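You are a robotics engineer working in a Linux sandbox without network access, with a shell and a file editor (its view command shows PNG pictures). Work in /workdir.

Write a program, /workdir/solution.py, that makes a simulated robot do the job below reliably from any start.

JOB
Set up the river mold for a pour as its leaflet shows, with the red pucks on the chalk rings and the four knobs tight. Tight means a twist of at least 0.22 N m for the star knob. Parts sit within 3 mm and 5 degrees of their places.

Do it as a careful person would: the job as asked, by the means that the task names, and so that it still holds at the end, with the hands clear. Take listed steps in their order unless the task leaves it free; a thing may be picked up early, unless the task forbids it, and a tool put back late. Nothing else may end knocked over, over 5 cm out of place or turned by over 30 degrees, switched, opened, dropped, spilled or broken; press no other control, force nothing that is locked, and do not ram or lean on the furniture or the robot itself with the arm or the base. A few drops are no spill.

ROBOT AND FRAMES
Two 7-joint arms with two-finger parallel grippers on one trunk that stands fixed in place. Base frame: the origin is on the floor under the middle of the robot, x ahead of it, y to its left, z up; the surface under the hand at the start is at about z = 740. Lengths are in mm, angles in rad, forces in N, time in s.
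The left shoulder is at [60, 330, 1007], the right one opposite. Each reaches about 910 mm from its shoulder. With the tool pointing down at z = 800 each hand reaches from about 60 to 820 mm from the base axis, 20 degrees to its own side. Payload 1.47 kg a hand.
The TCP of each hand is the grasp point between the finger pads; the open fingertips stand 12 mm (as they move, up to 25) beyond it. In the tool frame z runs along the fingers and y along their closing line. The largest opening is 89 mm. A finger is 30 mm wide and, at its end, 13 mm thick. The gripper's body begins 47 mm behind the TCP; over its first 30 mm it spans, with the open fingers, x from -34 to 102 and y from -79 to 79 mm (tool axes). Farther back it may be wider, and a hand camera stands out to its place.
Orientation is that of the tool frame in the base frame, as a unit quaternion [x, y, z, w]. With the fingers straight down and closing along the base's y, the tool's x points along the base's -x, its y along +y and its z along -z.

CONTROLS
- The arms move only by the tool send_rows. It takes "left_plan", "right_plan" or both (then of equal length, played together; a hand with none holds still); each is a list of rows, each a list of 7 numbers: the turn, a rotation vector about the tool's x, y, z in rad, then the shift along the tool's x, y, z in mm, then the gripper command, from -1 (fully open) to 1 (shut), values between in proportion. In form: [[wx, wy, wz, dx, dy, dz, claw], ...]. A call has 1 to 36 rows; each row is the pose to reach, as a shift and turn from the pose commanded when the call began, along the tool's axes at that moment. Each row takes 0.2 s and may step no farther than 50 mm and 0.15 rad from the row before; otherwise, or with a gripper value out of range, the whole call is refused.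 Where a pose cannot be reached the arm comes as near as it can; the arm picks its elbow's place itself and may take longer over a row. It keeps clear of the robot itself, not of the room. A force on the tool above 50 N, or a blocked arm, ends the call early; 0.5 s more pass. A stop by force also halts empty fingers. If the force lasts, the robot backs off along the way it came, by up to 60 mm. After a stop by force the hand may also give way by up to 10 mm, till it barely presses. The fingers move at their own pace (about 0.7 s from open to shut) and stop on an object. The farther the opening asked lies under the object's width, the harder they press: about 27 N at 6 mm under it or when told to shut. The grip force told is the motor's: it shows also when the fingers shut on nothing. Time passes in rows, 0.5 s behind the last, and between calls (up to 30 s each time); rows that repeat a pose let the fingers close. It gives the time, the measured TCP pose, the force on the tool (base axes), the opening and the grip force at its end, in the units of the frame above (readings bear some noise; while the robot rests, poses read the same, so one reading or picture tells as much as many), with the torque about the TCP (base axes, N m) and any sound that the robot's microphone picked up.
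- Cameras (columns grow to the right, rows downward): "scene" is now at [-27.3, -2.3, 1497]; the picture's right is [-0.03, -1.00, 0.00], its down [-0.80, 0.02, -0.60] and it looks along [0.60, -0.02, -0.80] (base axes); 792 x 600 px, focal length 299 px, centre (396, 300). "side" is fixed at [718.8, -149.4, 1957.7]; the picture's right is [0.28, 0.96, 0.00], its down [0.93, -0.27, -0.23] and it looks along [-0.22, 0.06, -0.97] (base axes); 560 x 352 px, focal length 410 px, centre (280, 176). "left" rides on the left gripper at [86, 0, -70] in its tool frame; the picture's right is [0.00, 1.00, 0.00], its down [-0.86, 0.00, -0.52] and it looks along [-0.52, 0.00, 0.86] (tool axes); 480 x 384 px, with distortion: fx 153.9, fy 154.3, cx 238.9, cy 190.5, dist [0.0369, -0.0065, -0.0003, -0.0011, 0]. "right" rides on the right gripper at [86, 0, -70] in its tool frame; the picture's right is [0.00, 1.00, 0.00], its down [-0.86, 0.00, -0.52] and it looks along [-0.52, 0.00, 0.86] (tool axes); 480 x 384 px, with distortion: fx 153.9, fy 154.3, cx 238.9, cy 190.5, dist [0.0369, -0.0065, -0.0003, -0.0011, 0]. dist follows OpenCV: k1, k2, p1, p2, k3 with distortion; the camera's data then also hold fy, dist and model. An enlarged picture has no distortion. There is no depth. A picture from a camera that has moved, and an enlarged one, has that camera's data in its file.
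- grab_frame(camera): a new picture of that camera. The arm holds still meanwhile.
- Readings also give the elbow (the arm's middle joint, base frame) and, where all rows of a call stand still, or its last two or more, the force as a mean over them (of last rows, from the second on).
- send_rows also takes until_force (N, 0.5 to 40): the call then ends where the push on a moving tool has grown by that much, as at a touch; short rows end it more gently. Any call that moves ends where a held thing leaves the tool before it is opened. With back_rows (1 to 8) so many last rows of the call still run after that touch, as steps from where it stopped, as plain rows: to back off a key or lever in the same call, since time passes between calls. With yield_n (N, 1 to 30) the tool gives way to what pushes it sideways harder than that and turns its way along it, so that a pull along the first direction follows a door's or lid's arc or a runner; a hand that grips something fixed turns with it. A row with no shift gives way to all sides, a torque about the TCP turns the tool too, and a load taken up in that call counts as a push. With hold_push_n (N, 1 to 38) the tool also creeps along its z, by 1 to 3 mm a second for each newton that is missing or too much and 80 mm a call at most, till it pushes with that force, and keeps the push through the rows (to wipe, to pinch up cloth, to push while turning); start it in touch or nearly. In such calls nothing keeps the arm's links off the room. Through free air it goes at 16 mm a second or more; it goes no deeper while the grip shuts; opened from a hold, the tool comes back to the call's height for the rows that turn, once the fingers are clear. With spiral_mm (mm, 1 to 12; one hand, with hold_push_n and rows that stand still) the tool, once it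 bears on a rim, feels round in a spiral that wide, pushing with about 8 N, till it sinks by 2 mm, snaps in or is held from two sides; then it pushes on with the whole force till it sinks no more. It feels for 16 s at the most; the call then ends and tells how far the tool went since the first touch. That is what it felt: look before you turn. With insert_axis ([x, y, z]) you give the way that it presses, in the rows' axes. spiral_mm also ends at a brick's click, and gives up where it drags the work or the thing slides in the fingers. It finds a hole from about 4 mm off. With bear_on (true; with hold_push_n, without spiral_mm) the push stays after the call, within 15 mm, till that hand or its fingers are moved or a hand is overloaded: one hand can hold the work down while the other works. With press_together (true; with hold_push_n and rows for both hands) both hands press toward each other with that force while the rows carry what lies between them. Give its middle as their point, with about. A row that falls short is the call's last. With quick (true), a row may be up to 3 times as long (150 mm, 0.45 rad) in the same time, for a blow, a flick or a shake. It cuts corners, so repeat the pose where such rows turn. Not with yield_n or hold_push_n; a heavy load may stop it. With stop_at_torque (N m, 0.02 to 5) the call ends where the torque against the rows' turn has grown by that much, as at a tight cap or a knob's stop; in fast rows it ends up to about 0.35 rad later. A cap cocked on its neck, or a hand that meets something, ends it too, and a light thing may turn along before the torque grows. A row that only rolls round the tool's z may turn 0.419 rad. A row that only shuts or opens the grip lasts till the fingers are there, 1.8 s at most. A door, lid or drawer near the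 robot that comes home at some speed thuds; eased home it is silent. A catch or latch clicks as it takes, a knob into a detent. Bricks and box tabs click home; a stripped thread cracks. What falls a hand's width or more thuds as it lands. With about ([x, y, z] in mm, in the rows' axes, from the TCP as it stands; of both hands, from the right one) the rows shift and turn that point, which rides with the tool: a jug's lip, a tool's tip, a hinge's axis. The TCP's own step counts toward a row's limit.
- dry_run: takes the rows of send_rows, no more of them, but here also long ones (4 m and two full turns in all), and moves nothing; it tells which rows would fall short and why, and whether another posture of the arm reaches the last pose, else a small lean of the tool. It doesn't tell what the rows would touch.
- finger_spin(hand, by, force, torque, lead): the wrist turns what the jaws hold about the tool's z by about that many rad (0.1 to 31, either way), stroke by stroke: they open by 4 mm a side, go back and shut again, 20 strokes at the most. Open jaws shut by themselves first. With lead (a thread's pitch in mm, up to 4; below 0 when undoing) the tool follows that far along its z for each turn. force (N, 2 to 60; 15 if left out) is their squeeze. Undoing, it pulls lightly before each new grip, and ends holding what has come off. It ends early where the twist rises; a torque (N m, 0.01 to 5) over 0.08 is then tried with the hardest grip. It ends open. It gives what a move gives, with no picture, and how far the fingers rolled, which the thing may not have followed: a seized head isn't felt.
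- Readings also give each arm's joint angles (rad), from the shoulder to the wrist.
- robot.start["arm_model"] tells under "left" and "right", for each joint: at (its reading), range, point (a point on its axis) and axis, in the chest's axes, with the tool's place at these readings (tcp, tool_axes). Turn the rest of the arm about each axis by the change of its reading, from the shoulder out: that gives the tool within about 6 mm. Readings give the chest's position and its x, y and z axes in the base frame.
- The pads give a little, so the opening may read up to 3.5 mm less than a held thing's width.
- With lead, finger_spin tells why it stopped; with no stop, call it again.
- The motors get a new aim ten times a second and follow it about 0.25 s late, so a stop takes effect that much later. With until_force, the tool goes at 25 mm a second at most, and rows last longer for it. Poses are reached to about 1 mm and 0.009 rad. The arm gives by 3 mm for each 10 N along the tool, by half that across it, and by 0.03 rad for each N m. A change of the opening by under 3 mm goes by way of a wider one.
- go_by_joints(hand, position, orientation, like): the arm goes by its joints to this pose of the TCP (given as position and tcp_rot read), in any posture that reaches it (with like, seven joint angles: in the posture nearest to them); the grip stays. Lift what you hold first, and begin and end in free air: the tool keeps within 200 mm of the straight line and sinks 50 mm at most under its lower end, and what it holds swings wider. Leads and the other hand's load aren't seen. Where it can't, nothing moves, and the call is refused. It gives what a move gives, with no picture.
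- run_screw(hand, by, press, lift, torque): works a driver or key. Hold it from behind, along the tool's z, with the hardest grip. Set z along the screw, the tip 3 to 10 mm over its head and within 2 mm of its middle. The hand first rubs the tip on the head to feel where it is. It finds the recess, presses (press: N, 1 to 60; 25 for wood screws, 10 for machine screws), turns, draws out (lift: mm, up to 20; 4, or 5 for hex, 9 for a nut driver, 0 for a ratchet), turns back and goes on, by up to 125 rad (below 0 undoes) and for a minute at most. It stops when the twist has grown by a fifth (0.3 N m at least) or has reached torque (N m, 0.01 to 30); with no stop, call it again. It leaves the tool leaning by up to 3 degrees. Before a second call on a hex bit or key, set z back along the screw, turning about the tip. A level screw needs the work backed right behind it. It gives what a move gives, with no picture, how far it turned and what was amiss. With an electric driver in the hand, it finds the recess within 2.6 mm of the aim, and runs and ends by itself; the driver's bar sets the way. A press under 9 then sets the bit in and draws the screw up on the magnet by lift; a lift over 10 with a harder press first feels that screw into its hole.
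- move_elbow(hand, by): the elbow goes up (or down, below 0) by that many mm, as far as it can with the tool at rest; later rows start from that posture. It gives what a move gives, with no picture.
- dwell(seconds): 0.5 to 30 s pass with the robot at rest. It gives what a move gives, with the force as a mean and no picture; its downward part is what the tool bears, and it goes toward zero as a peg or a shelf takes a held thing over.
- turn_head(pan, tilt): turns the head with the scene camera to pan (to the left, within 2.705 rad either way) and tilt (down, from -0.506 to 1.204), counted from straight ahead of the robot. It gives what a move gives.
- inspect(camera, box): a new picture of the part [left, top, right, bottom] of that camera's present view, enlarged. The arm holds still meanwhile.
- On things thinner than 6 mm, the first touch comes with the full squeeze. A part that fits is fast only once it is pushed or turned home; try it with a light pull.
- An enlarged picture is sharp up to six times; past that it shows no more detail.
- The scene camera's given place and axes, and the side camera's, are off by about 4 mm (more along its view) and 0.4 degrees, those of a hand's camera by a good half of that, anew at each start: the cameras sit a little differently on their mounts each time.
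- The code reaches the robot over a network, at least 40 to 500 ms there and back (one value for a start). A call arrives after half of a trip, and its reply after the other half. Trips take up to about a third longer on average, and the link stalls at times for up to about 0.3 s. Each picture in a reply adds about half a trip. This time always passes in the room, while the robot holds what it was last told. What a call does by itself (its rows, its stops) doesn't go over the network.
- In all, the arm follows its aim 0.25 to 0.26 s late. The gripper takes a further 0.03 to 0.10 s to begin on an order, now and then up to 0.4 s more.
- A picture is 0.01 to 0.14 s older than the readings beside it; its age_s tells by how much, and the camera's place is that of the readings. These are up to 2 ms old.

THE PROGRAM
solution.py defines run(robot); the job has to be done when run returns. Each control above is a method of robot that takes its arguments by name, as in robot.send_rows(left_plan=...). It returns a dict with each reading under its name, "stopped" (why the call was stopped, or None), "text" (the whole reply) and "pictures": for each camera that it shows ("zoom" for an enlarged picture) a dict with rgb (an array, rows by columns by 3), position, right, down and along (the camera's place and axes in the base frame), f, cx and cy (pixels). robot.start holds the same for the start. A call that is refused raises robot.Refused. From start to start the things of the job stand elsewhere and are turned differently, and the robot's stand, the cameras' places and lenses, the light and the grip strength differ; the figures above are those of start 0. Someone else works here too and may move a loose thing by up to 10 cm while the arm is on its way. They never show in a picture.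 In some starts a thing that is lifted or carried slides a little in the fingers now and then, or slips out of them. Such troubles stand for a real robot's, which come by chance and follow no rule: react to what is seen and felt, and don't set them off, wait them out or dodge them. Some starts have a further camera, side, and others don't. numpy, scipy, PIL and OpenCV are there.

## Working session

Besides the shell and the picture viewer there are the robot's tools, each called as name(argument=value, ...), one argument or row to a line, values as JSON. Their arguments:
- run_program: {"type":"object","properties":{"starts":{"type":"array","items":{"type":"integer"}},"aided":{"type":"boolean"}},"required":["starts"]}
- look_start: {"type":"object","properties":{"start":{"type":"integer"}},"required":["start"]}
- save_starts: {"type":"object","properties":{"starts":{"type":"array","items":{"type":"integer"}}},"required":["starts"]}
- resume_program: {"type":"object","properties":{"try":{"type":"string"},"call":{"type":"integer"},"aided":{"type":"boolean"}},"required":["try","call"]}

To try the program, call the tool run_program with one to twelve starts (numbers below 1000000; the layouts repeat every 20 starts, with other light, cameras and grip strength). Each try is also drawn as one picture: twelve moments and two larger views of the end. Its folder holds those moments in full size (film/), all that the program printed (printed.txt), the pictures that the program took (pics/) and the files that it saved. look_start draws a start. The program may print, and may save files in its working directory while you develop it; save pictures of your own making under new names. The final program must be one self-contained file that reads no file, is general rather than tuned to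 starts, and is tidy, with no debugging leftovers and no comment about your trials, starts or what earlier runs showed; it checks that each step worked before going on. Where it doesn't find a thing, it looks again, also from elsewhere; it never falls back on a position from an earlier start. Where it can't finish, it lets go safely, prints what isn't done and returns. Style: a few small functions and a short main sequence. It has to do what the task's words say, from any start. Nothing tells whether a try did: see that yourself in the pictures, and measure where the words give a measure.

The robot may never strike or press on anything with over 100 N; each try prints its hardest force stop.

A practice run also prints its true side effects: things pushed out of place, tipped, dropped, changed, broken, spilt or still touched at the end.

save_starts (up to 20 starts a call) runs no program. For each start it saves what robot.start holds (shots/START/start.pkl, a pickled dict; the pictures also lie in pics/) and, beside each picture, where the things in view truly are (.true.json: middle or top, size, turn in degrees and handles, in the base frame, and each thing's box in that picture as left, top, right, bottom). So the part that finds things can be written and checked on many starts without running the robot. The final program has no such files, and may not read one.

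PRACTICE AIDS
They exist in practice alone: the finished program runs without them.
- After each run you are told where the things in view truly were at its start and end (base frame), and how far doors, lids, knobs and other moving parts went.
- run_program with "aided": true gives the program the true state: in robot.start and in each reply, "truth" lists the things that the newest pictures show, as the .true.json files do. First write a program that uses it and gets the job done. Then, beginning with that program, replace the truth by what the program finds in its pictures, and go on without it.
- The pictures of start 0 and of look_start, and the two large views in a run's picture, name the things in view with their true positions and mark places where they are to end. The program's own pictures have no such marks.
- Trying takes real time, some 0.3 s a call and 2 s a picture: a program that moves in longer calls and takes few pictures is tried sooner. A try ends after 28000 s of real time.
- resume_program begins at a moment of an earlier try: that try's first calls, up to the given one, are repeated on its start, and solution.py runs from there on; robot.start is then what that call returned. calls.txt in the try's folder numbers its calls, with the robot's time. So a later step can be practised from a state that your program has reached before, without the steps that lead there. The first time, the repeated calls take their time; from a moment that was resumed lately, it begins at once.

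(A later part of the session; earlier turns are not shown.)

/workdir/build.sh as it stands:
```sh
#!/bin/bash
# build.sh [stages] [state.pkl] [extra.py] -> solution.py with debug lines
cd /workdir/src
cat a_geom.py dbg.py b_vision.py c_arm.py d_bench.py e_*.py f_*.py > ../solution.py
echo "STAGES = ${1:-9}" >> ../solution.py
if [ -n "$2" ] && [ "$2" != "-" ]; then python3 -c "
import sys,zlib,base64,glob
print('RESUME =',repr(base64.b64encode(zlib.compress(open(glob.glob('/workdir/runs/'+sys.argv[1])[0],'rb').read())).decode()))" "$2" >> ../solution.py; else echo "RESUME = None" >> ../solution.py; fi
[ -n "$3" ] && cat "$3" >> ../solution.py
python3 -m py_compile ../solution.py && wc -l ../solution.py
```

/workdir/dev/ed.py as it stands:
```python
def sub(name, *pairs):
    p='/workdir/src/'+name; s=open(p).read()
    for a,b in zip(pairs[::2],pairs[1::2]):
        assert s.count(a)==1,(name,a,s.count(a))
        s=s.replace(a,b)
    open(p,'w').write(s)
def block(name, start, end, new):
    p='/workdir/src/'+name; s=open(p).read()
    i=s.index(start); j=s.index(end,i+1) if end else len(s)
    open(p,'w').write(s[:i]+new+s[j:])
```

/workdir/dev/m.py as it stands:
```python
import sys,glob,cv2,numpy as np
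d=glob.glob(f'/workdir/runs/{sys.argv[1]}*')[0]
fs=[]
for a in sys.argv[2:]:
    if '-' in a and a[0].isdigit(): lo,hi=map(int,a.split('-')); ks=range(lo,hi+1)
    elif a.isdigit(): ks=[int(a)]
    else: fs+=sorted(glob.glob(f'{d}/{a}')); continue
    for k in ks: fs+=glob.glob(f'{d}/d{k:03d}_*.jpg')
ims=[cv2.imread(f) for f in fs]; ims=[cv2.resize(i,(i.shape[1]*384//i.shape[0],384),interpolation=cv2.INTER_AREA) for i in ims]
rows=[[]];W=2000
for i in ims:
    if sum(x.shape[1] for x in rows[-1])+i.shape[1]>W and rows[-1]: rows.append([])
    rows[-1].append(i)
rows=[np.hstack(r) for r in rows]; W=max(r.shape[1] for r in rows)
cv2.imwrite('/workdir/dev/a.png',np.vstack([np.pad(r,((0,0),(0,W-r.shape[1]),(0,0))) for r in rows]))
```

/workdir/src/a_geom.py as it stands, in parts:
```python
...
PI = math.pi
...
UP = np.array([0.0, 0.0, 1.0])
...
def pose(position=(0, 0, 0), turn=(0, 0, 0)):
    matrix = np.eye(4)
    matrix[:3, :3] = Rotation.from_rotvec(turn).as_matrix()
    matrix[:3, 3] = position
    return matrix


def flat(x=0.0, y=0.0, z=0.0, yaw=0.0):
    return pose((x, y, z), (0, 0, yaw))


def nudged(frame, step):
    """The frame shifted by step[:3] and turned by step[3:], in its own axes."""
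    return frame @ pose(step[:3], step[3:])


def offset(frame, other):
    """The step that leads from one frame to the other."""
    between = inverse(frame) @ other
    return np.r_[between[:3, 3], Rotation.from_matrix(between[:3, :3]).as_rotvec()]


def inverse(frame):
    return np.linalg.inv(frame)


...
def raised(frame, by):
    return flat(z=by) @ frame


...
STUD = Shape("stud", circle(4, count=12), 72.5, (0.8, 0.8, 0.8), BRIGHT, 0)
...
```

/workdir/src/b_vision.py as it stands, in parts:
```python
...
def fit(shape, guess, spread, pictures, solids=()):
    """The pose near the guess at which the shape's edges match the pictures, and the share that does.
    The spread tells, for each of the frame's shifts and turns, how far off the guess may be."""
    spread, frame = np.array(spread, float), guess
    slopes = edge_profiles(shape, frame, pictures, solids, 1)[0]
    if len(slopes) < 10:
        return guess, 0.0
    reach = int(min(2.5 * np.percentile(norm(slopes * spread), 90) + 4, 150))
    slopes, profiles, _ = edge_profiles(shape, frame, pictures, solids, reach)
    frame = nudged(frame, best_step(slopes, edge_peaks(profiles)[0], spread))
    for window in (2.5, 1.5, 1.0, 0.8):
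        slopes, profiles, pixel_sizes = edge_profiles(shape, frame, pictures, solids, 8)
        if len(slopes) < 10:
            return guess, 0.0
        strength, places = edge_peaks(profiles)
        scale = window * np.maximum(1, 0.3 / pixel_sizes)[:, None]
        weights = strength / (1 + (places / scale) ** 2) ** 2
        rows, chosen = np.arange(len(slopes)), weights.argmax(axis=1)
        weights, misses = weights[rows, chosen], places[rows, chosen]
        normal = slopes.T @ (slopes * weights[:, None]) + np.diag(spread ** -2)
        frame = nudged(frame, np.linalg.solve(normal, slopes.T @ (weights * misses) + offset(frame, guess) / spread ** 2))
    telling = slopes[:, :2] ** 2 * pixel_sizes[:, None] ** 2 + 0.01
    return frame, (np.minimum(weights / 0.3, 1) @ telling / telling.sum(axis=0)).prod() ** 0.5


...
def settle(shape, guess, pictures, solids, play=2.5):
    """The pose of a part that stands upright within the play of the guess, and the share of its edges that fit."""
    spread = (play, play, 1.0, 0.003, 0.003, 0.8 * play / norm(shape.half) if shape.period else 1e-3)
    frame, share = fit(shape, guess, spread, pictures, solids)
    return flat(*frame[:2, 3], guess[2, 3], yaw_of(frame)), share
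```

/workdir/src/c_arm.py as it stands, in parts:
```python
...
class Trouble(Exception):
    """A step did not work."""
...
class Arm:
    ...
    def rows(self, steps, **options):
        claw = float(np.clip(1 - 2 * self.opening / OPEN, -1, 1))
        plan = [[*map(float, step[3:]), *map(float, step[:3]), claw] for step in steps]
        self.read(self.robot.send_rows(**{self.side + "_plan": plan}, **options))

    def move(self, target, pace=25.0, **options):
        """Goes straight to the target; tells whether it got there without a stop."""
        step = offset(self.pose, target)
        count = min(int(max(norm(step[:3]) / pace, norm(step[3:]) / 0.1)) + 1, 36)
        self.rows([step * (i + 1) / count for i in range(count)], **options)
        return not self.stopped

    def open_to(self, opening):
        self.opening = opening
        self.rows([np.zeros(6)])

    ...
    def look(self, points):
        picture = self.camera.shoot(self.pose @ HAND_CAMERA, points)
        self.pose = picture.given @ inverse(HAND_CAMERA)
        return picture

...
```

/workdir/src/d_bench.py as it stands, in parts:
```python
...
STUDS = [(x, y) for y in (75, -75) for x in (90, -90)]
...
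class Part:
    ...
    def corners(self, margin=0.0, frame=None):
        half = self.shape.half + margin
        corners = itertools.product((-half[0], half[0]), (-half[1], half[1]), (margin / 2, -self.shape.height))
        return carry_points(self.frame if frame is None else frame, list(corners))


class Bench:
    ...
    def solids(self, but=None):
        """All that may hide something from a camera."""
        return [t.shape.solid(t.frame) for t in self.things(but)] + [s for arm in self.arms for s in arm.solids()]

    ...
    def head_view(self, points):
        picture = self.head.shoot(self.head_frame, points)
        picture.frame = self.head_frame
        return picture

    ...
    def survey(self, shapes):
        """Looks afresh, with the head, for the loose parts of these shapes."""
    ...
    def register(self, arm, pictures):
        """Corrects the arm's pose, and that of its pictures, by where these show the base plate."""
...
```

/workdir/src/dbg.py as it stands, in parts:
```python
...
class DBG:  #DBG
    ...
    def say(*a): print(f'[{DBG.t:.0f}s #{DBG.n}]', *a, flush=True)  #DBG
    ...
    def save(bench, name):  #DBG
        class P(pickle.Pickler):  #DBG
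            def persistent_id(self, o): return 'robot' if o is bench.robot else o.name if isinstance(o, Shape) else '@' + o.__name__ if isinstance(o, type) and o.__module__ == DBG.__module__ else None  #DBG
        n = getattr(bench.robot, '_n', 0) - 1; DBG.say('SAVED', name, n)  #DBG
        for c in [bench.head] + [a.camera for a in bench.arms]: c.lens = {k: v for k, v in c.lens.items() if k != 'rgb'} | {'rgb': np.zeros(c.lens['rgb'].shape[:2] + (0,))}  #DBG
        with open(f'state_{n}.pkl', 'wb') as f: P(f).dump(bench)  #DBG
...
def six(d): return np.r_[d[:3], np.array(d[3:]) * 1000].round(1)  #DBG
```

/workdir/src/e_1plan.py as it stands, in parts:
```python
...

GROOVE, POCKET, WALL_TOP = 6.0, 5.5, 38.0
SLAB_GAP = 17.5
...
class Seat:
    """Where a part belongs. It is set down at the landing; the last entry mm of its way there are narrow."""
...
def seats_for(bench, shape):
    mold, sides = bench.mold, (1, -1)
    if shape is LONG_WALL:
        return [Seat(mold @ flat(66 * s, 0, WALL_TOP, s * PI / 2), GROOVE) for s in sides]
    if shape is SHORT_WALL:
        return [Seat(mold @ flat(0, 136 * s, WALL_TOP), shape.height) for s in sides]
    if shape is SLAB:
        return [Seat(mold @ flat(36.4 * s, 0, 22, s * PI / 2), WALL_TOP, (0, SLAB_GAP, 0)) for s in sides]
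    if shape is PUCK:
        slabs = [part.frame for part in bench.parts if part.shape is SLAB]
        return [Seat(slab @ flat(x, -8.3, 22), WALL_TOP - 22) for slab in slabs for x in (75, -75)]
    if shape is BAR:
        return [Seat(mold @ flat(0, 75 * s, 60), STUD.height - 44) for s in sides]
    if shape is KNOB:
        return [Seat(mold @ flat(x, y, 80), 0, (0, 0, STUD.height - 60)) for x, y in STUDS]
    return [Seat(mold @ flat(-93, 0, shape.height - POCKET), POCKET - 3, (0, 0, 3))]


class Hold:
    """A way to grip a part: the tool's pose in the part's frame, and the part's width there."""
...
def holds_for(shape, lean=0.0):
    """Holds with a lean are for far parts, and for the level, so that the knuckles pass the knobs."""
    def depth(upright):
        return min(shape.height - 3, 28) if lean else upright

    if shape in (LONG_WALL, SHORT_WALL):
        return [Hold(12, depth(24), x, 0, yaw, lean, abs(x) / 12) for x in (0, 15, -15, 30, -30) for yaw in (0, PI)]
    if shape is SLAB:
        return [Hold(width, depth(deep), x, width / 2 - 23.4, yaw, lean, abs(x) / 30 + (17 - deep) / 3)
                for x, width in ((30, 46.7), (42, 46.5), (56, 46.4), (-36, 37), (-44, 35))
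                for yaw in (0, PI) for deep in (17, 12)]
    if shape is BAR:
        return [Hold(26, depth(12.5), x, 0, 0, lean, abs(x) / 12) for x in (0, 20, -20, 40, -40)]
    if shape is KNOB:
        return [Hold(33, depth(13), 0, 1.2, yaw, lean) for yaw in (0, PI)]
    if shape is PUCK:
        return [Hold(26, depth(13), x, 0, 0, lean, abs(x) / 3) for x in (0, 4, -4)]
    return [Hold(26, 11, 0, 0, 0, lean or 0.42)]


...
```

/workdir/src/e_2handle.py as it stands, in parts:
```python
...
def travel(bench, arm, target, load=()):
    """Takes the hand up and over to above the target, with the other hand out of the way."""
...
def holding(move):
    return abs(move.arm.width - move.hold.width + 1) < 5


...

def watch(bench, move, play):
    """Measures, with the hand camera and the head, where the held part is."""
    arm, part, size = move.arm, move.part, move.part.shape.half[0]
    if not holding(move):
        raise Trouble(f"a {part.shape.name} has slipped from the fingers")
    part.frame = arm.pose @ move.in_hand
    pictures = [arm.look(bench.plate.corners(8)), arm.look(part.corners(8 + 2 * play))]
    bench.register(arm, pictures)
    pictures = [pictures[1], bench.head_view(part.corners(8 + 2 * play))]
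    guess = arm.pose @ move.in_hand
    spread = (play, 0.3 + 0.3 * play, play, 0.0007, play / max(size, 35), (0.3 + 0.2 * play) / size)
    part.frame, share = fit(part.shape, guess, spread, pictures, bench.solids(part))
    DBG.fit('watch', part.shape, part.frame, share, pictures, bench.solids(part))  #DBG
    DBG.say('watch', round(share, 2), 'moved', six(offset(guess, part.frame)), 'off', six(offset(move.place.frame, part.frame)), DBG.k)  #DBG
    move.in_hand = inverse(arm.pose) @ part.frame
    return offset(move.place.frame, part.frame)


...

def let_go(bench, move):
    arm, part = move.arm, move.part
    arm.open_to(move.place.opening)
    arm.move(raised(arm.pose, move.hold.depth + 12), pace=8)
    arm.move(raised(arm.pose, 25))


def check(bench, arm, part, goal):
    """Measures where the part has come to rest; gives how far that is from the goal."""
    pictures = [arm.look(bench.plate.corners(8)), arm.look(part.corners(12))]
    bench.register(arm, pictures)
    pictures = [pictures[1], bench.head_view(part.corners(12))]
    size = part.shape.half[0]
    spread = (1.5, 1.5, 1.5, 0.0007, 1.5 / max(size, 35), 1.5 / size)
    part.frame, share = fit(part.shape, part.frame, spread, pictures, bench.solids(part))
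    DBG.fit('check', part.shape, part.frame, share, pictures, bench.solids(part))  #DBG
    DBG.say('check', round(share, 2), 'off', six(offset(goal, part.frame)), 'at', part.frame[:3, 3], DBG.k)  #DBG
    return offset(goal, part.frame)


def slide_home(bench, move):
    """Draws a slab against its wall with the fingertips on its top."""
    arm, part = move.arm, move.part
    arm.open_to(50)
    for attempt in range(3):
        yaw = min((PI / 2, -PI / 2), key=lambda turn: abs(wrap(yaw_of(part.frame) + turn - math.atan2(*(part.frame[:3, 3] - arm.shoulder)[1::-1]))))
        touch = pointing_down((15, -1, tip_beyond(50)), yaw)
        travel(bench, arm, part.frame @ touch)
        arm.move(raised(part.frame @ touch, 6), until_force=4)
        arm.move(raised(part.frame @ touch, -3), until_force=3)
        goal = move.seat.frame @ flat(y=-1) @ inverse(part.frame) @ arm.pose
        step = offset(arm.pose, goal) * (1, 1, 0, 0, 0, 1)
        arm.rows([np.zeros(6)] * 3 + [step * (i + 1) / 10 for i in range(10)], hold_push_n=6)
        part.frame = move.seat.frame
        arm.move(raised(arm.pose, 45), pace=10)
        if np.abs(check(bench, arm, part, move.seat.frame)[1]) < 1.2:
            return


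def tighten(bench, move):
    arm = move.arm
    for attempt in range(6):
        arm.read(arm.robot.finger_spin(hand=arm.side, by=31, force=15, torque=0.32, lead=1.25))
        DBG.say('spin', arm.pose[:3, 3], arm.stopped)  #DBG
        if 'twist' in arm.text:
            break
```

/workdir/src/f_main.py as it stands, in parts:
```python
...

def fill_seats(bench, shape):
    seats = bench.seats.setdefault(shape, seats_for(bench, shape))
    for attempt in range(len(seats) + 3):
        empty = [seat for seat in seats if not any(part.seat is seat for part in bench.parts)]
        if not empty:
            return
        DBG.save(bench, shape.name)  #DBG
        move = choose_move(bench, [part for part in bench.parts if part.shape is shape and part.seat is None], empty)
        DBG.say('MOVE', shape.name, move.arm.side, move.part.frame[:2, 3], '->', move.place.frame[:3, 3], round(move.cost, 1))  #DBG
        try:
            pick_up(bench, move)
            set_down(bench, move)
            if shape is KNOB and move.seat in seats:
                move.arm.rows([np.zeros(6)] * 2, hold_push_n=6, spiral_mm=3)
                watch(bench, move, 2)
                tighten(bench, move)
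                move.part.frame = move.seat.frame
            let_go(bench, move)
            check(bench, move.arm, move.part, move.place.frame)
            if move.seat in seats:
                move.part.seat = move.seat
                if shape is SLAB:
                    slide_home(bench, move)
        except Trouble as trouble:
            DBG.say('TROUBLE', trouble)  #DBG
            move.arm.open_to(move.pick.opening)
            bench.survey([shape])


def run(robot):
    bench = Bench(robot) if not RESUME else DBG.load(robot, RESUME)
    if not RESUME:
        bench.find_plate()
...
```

```bash
cd /workdir; cat > dev/log.sh <<'EOF'
#!/bin/bash
grep -v -e SAVED -e search /workdir/runs/$1*/printed.txt | sed 's/stopped in row//; s/; the commanded pose is now the measured one//; s/  */ /g; s/the left tool went since the first touch/went/; s/the right tool went since the first touch/went/; s/it sank and bears again, or is held from two sides/sank/' | cut -c1-200
EOF
chmod +x dev/log.sh; dev/log.sh 012 | awk '/MOVE knob/{c++} (c>=1 && c<=3)' | grep -v -e sight -e 'at grasp'; dev/log.sh 012 | awk '/MOVE clamp/{c++} (c<1)' | grep -v -e 'at grasp' | head -20; python3 dev/m.py 012 116 118 124 126 128 6 10 12
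```

```text
[598s #205] MOVE knob left [699.48 81.29] -> [424.19 -55.13 850.5 ] 2.6
[620s #220] width 34.8
[625s #223] watch 0.63 moved [ -0.6 0.5 -2.1 0. -14. -15.2] off [ -0.9 1.6 30.4 -2.1 -8.2 -11.3] 76
[628s #227] watch 0.66 moved [ 0.4 0.2 0.4 0. 4.6 11. ] off [ 0.5 0.6 7.5 -0.6 -5.1 9. ] 78
[629s #231] watch 0.65 moved [-0.3 -0. -0.3 0. 3.1 1.5] off [-0.5 -0.5 2.7 -0.1 6.3 1.2] 80
[631s #235] watch 0.63 moved [-0.1 0. -0.2 0. 5.3 0.6] off [-1. 0.2 -2.9 0.5 3. 2.5] 82
[643s #239] > left went: [-0.5, 0.7, -0.1] | 2 (left hand): sank [0.0, -0.8, -0.4] [0.0, -0.02, 0.0]
[643s #239] watch 0.72 moved [ 0.5 -0. 0.1 -0. 16.1 -10.7] off [ -0.5 1. -5.4 -11. 3.4 -28.4] 84
[707s #243] > left fingers rolled: 19.897 | strokes: 7 [-0.2, 0.1, 0.2] [-0.02, 0.04, -0.02]
[707s #243] spin [425.8 -54.9 856.6] None
[770s #244] > left fingers rolled: 15.708 | strokes: 6 [0.0, 0.8, 0.4] [0.0, -0.01, -0.03]
[770s #244] spin [424.4 -54.5 855.6] None
[794s #245] > left fingers rolled: 2.356 | strokes: 3 | stopped: the twist at the wrist rose to the torque asked for [0.2, -0.9, -0.2] [-0.03, -0.02, 0.01]
[794s #245] spin [424.4 -54.9 855.8] the twist at the wrist rose to the torque asked for
[798s #248] check 0.31 off [ -0.4 0.5 -12.3 0. 20.1 10. ] at [423.79 -54.6 838.17] 86
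[798s #248] MOVE knob right [696.47 -91.03] -> [424.15 94.87 850.5 ] 2.7
[819s #262] width 35.0
[823s #265] watch 0.65 moved [ -0.6 1. -0.1 0.1 -42.4 0.5] off [ 0.4 1.9 32.5 1.9 -42.8 3.9] 90
[826s #269] watch 0.61 moved [ 0.1 0. -0.1 0.1 2.1 -3.2] off [-0.8 -0.9 8.8 -4.1 2.5 -1.1] 92
[828s #273] watch 0.6 moved [ 0.3 0. -0.2 0. 2.3 0.3] off [ 0.7 1.4 1.7 7.5 2.4 -1.8] 94
[830s #277] watch 0.58 moved [-0. 0. -0. 0. -3.3 0.5] off [ 0.2 -0.6 -2.3 -1.2 -5.9 -2.3] 96
[841s #281] > right went: [-0.3, 0.2, -0.6] | 2 (right hand): sank [0.0, 0.0, 0.2] [-0.02, -0.02, -0.01]
[841s #281] watch 0.7 moved [ 0.8 -0.1 0.7 0. 18.4 -9.8] off [ 0.9 -0.4 -5.5 -5.1 13.4 -28.5] 98
[905s #285] > right fingers rolled: 17.453 | strokes: 7 [0.9, -0.2, -0.3] [0.01, 0.03, -0.01]
[905s #285] spin [424.9 96.4 851.6] None
[966s #286] > right fingers rolled: 15.708 | strokes: 6 [0.5, 0.2, -0.6] [0.0, -0.01, 0.01]
[966s #286] spin [424.1 94.9 848.8] None
[1031s #287] > right fingers rolled: 5.219 | strokes: 9 | stopped: the twist at the wrist rose to the torque asked for [0.6, 0.2, -0.8] [-0.01, 0.0, 0.02]
[1031s #287] spin [424.2 95.2 849.3] the twist at the wrist rose to the torque asked for
[1034s #290] check 0.32 off [ 0.1 0. -12.9 25.5 8.3 -2503.2] at [424.06 94.9 837.6 ] 100
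[1034s #290] MOVE knob left [704.2 168.44] -> [604.19 -55.08 850.5 ] 2.7
[1058s #304] width 34.7
[1063s #307] watch 0.61 moved [-3.6 0.6 -1.5 0. -7.8 25.5] off [-3.2 2. 31.2 -2.4 -4.7 29. ] 104
[1066s #311] watch 0.67 moved [ 0. 0.1 0.1 0.1 -1. -6.6] off [-0.6 -2.6 8.1 -0.9 -6. -5.4] 106
[1068s #315] watch 0.67 moved [ 0.3 -0.1 0.3 0. -3.6 -1.8] off [ 0.5 0.5 2.2 -0.1 -2.4 -7.9] 108
[1070s #319] watch 0.66 moved [-0.4 0. -0.4 0. 4.5 -0.6] off [-0.5 0.4 -1.6 -1.7 0.9 0.5] 110
[1076s #323] > left went: [0.2, -0.1, -0.1] | 2 (left hand): sank [0.1, 0.3, 0.5] [-0.02, 0.03, 0.01]
[1076s #323] watch 0.69 moved [ -0.1 -0. -0. 0. -19.4 -27. ] off [ -0.3 0. -5.5 1.4 -13.3 -19.8] 112
[1141s #327] > left fingers rolled: 19.373 | strokes: 7 [0.0, -0.1, 0.3] [-0.01, 0.01, 0.02]
[1141s #327] spin [605.3 -54.8 854.3] None
[1201s #328] > left fingers rolled: 15.708 | strokes: 6 [0.0, 0.9, -0.9] [0.04, -0.01, -0.02]
[1201s #328] spin [604.6 -54.3 851.5] None
[1234s #329] > left fingers rolled: 3.211 | strokes: 4 | stopped: the twist at the wrist rose to the torque asked for [-0.4, 0.7, 0.4] [-0.01, 0.03, -0.02]
[1234s #329] spin [604.8 -55.3 852.3] the twist at the wrist rose to the torque asked for
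[1237s #332] check 0.28 off [ 0.2 -0.4 -12.4 0. 4.4 -2. ] at [604.41 -55.49 838.11] 114
[0s #0] MOVE puck left [408.49 518.2 ] -> [558.9 96.21 801.9 ] 4.4
[395s #6] sight puck 0.92 [2.2 0.1 0. 0. 0. 0. ] 1
[399s #8] sight puck 0.92 [-1.1 -2. 0. 0. 0. 0. ] 2
[403s #12] width 25.9
[409s #15] watch 0.92 moved [ 0.6 -0.8 -0.6 0.3 79.3 -9.3] off [ 0.3 0.5 83. 1.1 80.9 -7.9] 4
[413s #19] watch 0.92 moved [ -0.1 0. 0.5 -0. -32. 14.8] off [ -1.6 -0.4 25. -7.3 -34. 13. ] 6
[415s #23] watch 0.97 moved [ -0.2 -0. -0.2 -0. -12.6 2.2] off [ 1.3 -0.2 18.7 2.7 -17.8 6.7] 8
[418s #27] > left 1 (left hand): touch [-0.2, 0.3, 0.0] [-0.01, 0.02, -0.01]
[418s #27] watch 0.88 moved [ 0.2 -0. 0.4 0. -17.7 14.5] off [ 0.5 -0.1 0.1 6.3 -14.6 12.4] 10
[422s #33] check 0.87 off [ -0.4 -0.1 0.2 6.4 -45.9 4.8] at [558.48 96.07 802.1 ] 12
[422s #33] MOVE puck left [394.86 449. ] -> [470.04 95.61 802.11] 4.5
[428s #39] sight puck 0.94 [ 0.5 -0.9 0. 0. 0. -0. ] 13
[432s #41] sight puck 0.91 [-0.2 -0.1 0. 0. 0. -0. ] 14
[436s #45] width 26.0
[442s #48] watch 0.9 moved [ 2.8 -0.7 -0.6 0. 19.3 1. ] off [ 2.9 0.3 83.3 -1.3 17.4 1.6] 16
[447s #52] watch 0.9 moved [ 0.1 -0. 0.1 0. -8.4 7. ] off [-0.2 -2.4 22.7 -1.1 -4.6 7.5] 18
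[448s #56] watch 0.85 moved [-0.1 -0. -0. -0. -3.1 6.1] off [-0.4 1.7 19.8 -2.7 -8.4 5. ] 20
[451s #60] > left 1 (left hand): touch [-0.2, 0.3, -0.2] [0.01, 0.0, 0.01]
[451s #60] watch 0.9 moved [ -0.4 0. -0.1 0. -21. -6.6] off [ 1.1 0.2 0.1 7.6 -17.8 -2.7] 22
[456s #66] check 0.73 off [ 1.5 0. -0.1 7.6 28.8 6.9] at [471.53 95.62 802.06] 24
```

View /workdir/dev/a.png

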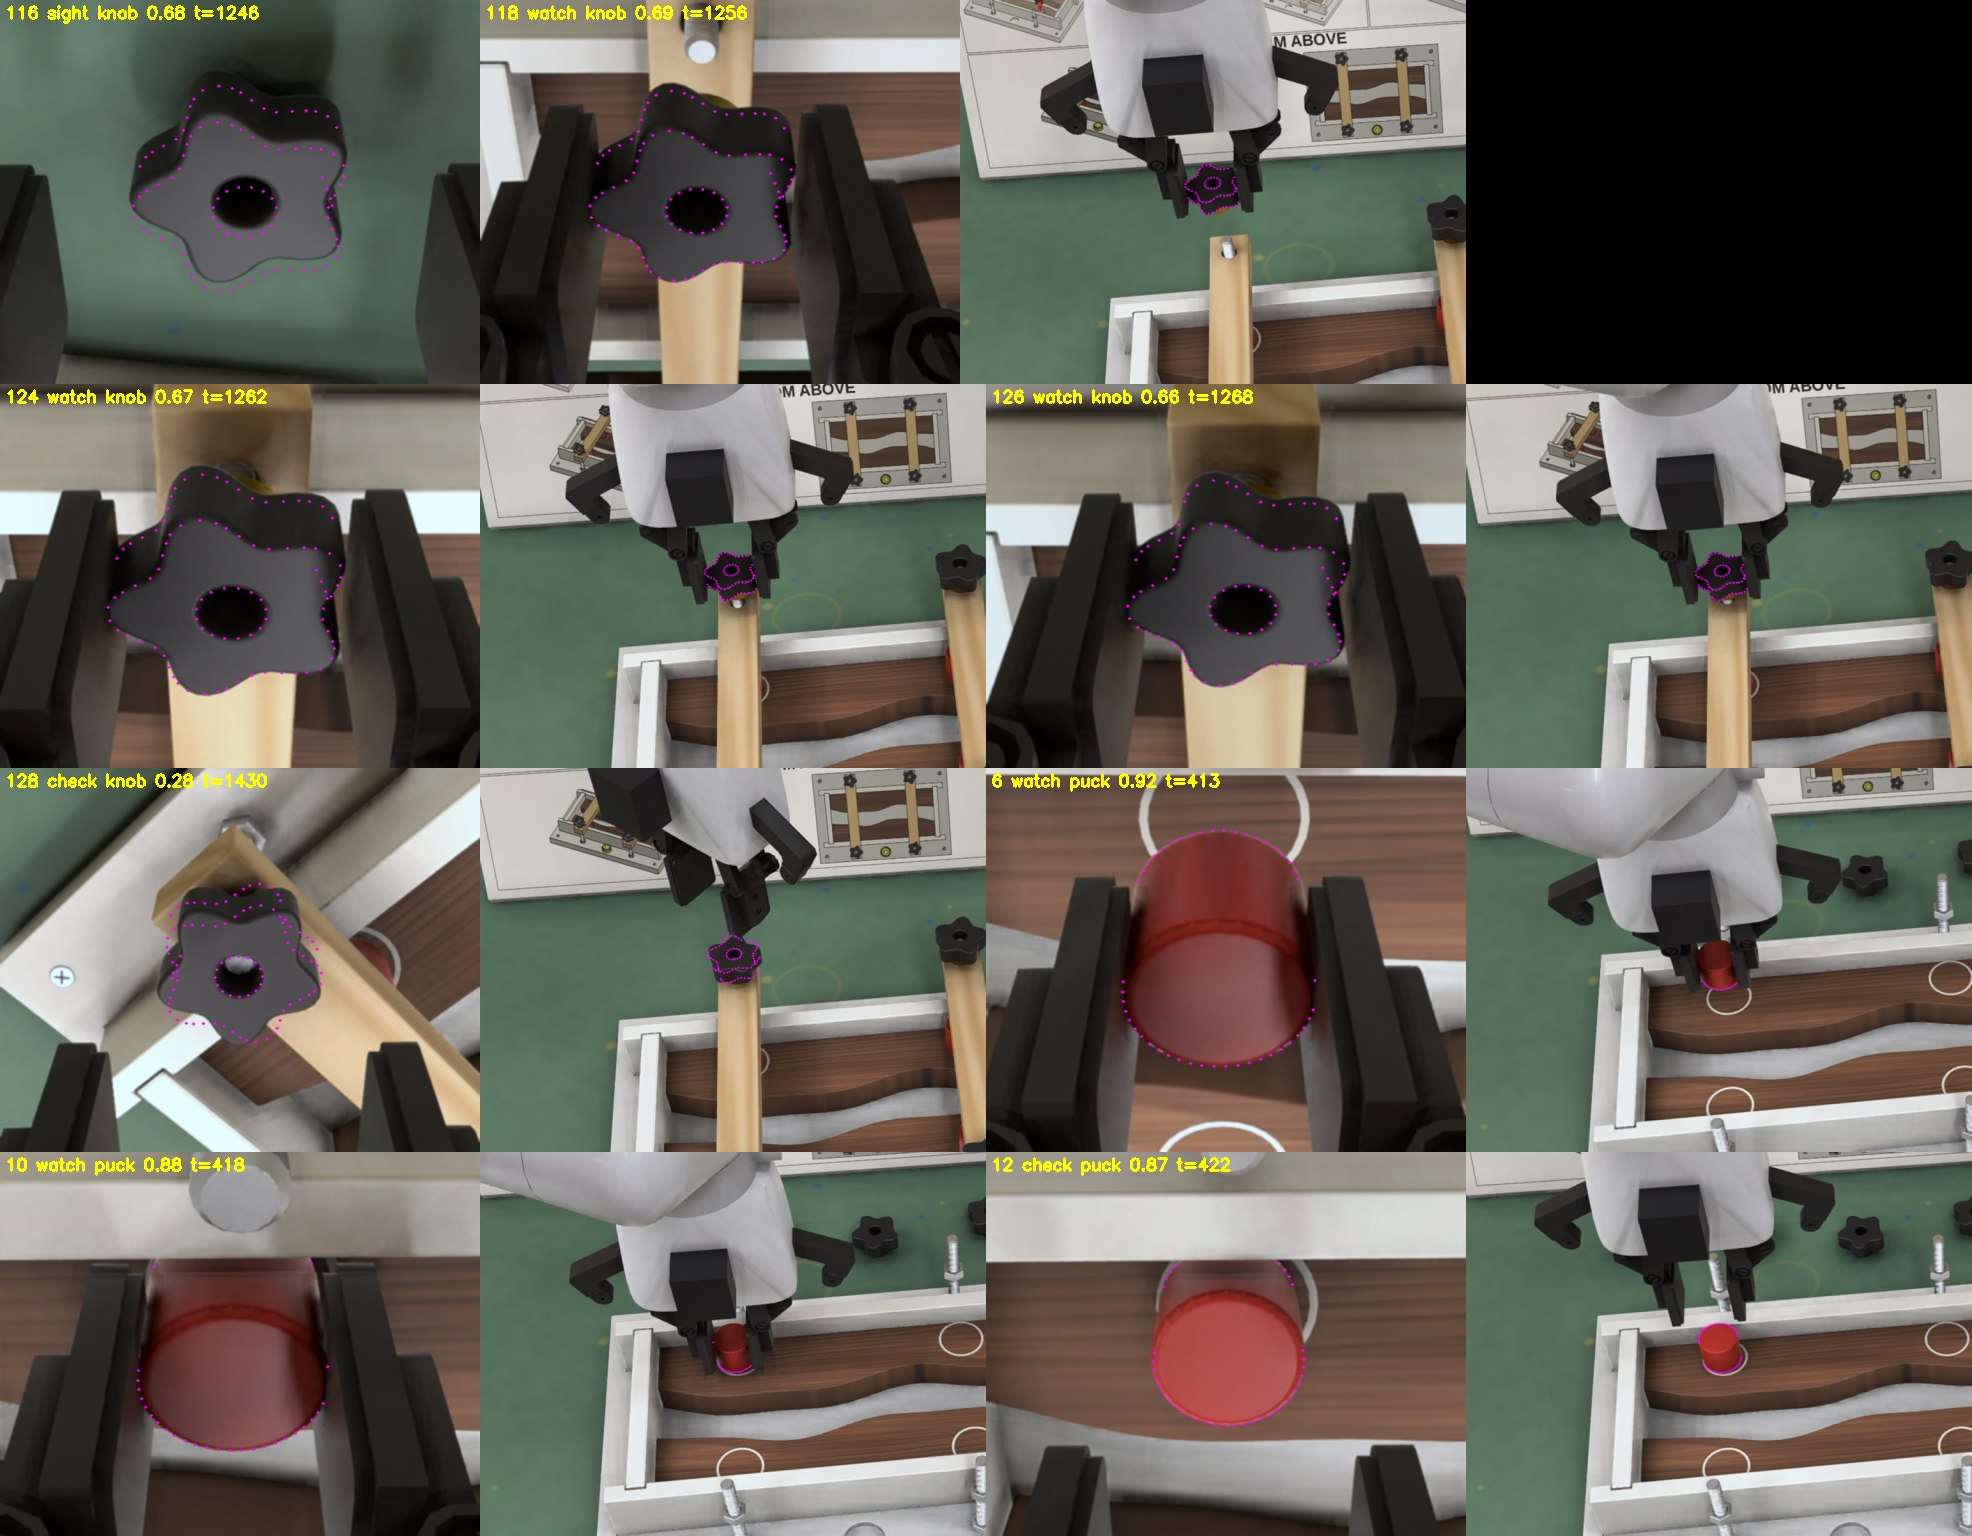

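```bash
cd /workdir && python3 - <<'EOF'
import sys; sys.path.insert(0,'/workdir/dev')
from ed import *
sub('b_vision.py','''        normal = slopes.T @ (slopes * weights[:, None]) + np.diag(spread ** -2)
        frame = nudged(frame, np.linalg.solve(normal, slopes.T @ (weights * misses) + offset(frame, guess) / spread ** 2))
''','''        trusted = slopes.T * weights * np.minimum(1, pixel_sizes / 0.5) ** 2
        pull = trusted @ misses + offset(frame, guess) / spread ** 2
        frame = nudged(frame, np.linalg.solve(trusted @ slopes + np.diag(spread ** -2), pull))
''',"spread = (play, play, 1.0,","spread = (play, play, 0.4,")
sub('e_1plan.py',"[Seat(mold @ flat(x, y, 80), 0, (0, 0, STUD.height - 60)) for x, y in STUDS]","[Seat(mold @ flat(x, y, 80), STUD.height - 60 - THREAD, (0, 0, THREAD)) for x, y in STUDS]",
"GROOVE, POCKET, WALL_TOP = 6.0, 5.5, 38.0","GROOVE, POCKET, WALL_TOP, THREAD = 6.0, 5.5, 38.0, 7.0",
"POCKET - 3, (0, 0, 3))","POCKET - 1.5, (0, 0, 1.5))",
"[Hold(33, depth(13), 0, 1.2, yaw, lean) for yaw in (0, PI)]","[Hold(35, depth(13), 0, 0, yaw, lean) for yaw in np.arange(6) * PI / 15]")
block('e_2handle.py',"def watch(","def let_go(",'''def measure(bench, arm, part, anchor, play):
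    """Fits the part to pictures of the hand camera and the head; the anchor gives the guess of its pose."""
    shape, part.frame = part.shape, anchor()
    pictures = [arm.look(bench.plate.corners(8)), arm.look(part.corners(16))]
    bench.register(arm, pictures)
    pictures = [pictures[1], bench.head_view(part.corners(16))]
    size, fits = shape.half[0], []
    for play in (play, 5):
        spread = (play, play, play, 0.0007, play / size, 0.4 * play / size) if size > 30 else (
            play, play, play, 0.002, 0.002, 0.05 * play if shape.period else 0.001)
        fits.append(fit(shape, anchor(), spread, pictures, bench.solids(part)))
    part.frame, share = fits[int(fits[1][1] > fits[0][1] + 0.05)]
    DBG.fit('watch', part.shape, part.frame, share, pictures, bench.solids(part))  #DBG
    DBG.note = f'{fits[0][1]:.2f} {fits[1][1]:.2f} moved {six(offset(anchor(), part.frame))} {DBG.k}'  #DBG
    return share


def watch(bench, move, play=1.0):
    """Measures how the part sits in the fingers; gives the height of its highest point over its landing."""
    arm, part = move.arm, move.part
    if not holding(move):
        raise Trouble(f"a {part.shape.name} has slipped from the fingers")
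    measure(bench, arm, part, lambda: arm.pose @ move.in_hand, play)
    DBG.say('watch', DBG.note, 'off', six(offset(move.place.frame, part.frame)))  #DBG
    move.in_hand = inverse(arm.pose) @ part.frame
    return (part.corners()[:, 2] - part.corners(frame=move.place.frame)[:, 2]).max()


def steer(move, height, force=4):
    """Brings the held part to that height over its landing, or as far as it goes without a push."""
    return move.arm.move(raised(move.place.frame, height) @ inverse(move.in_hand), until_force=force)


def jiggle(move):
    """Bears lightly on the held part and moves it about its place, so that it finds its way in."""
    arm, frame, size = move.arm, move.part.frame, move.part.shape.half[0]
    level = raised(move.place.frame, frame[2, 3] - move.place.frame[2, 3])
    turns = np.arange(1, 31) / 30
    sway = 1.5 * np.sin(turns * PI) ** 0.5
    poses = [level @ flat(r * math.cos(a), r * math.sin(a), 0, min(r / size, 0.015) * math.sin(0.6 * a))
             for r, a in zip(sway, turns * 8 * PI)]
    arm.rows([offset(arm.pose, way @ inverse(move.in_hand)) for way in poses], hold_push_n=3.5,
             insert_axis=(-arm.pose[2, :3]).tolist())


def set_down(bench, move):
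    arm, entry = move.arm, move.seat.entry
    travel(bench, arm, move.place.tool, move.load)
    watch(bench, move, 2)
    for attempt in range(4):
        steer(move, entry + 6)
        watch(bench, move)
        for step in range(3):
            steer(move, -2)
            if watch(bench, move) < 2.6:
                return
            if step < 2:
                jiggle(move)
                watch(bench, move)
    raise Trouble(f"a {move.part.shape.name} does not go into its place")


''')
block('e_2handle.py',"def check(","def slide_home",'''def check(bench, arm, part, goal):
    """Measures where the part has come to rest; gives how far that is from the goal."""
    guess = part.frame
    measure(bench, arm, part, lambda: guess, 1.5)
    DBG.say('check', DBG.note, 'off', six(offset(goal, part.frame)), 'at', part.frame[:3, 3])  #DBG
    return offset(goal, part.frame)


''')
sub('e_2handle.py',"flat(y=-1) @","flat(y=-2.5) @")
sub('f_main.py','''                move.arm.rows([np.zeros(6)] * 2, hold_push_n=6, spiral_mm=3)
                watch(bench, move, 2)
                tighten(bench, move)
                move.part.frame = move.seat.frame
''','''                pass
''','''            move.arm.open_to(move.pick.opening)
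            bench.survey([shape])
''','''            move.arm.open_to(move.pick.opening)
            DBG.say('hand at', move.arm.pose[:3, 3])  #DBG
            bench.survey([shape])
            r = bench.robot.grab_frame(camera='scene')  #DBG
            for t in r.get('truth', []):  #DBG
                if shape.name.split()[-1] in t['name']: DBG.say('   TRUTH', t['name'], t['centre'], t['yaw'], 'tilt', t['tilt'])  #DBG
''','''        DBG.save(bench, shape.name)  #DBG
''','''        DBG.save(bench, shape.name)  #DBG
        if not [part for part in bench.parts if part.shape is shape and part.seat is None]:
            DBG.say('LOST', shape.name)
            return
''')
sub('f_main.py',"        fill_seats(bench, shape)\n","        try:\n            fill_seats(bench, shape)\n        except Trouble as t:\n            DBG.say('GIVE UP', t)\n")
EOF
./build.sh
```

```text
1163 ../solution.py
```

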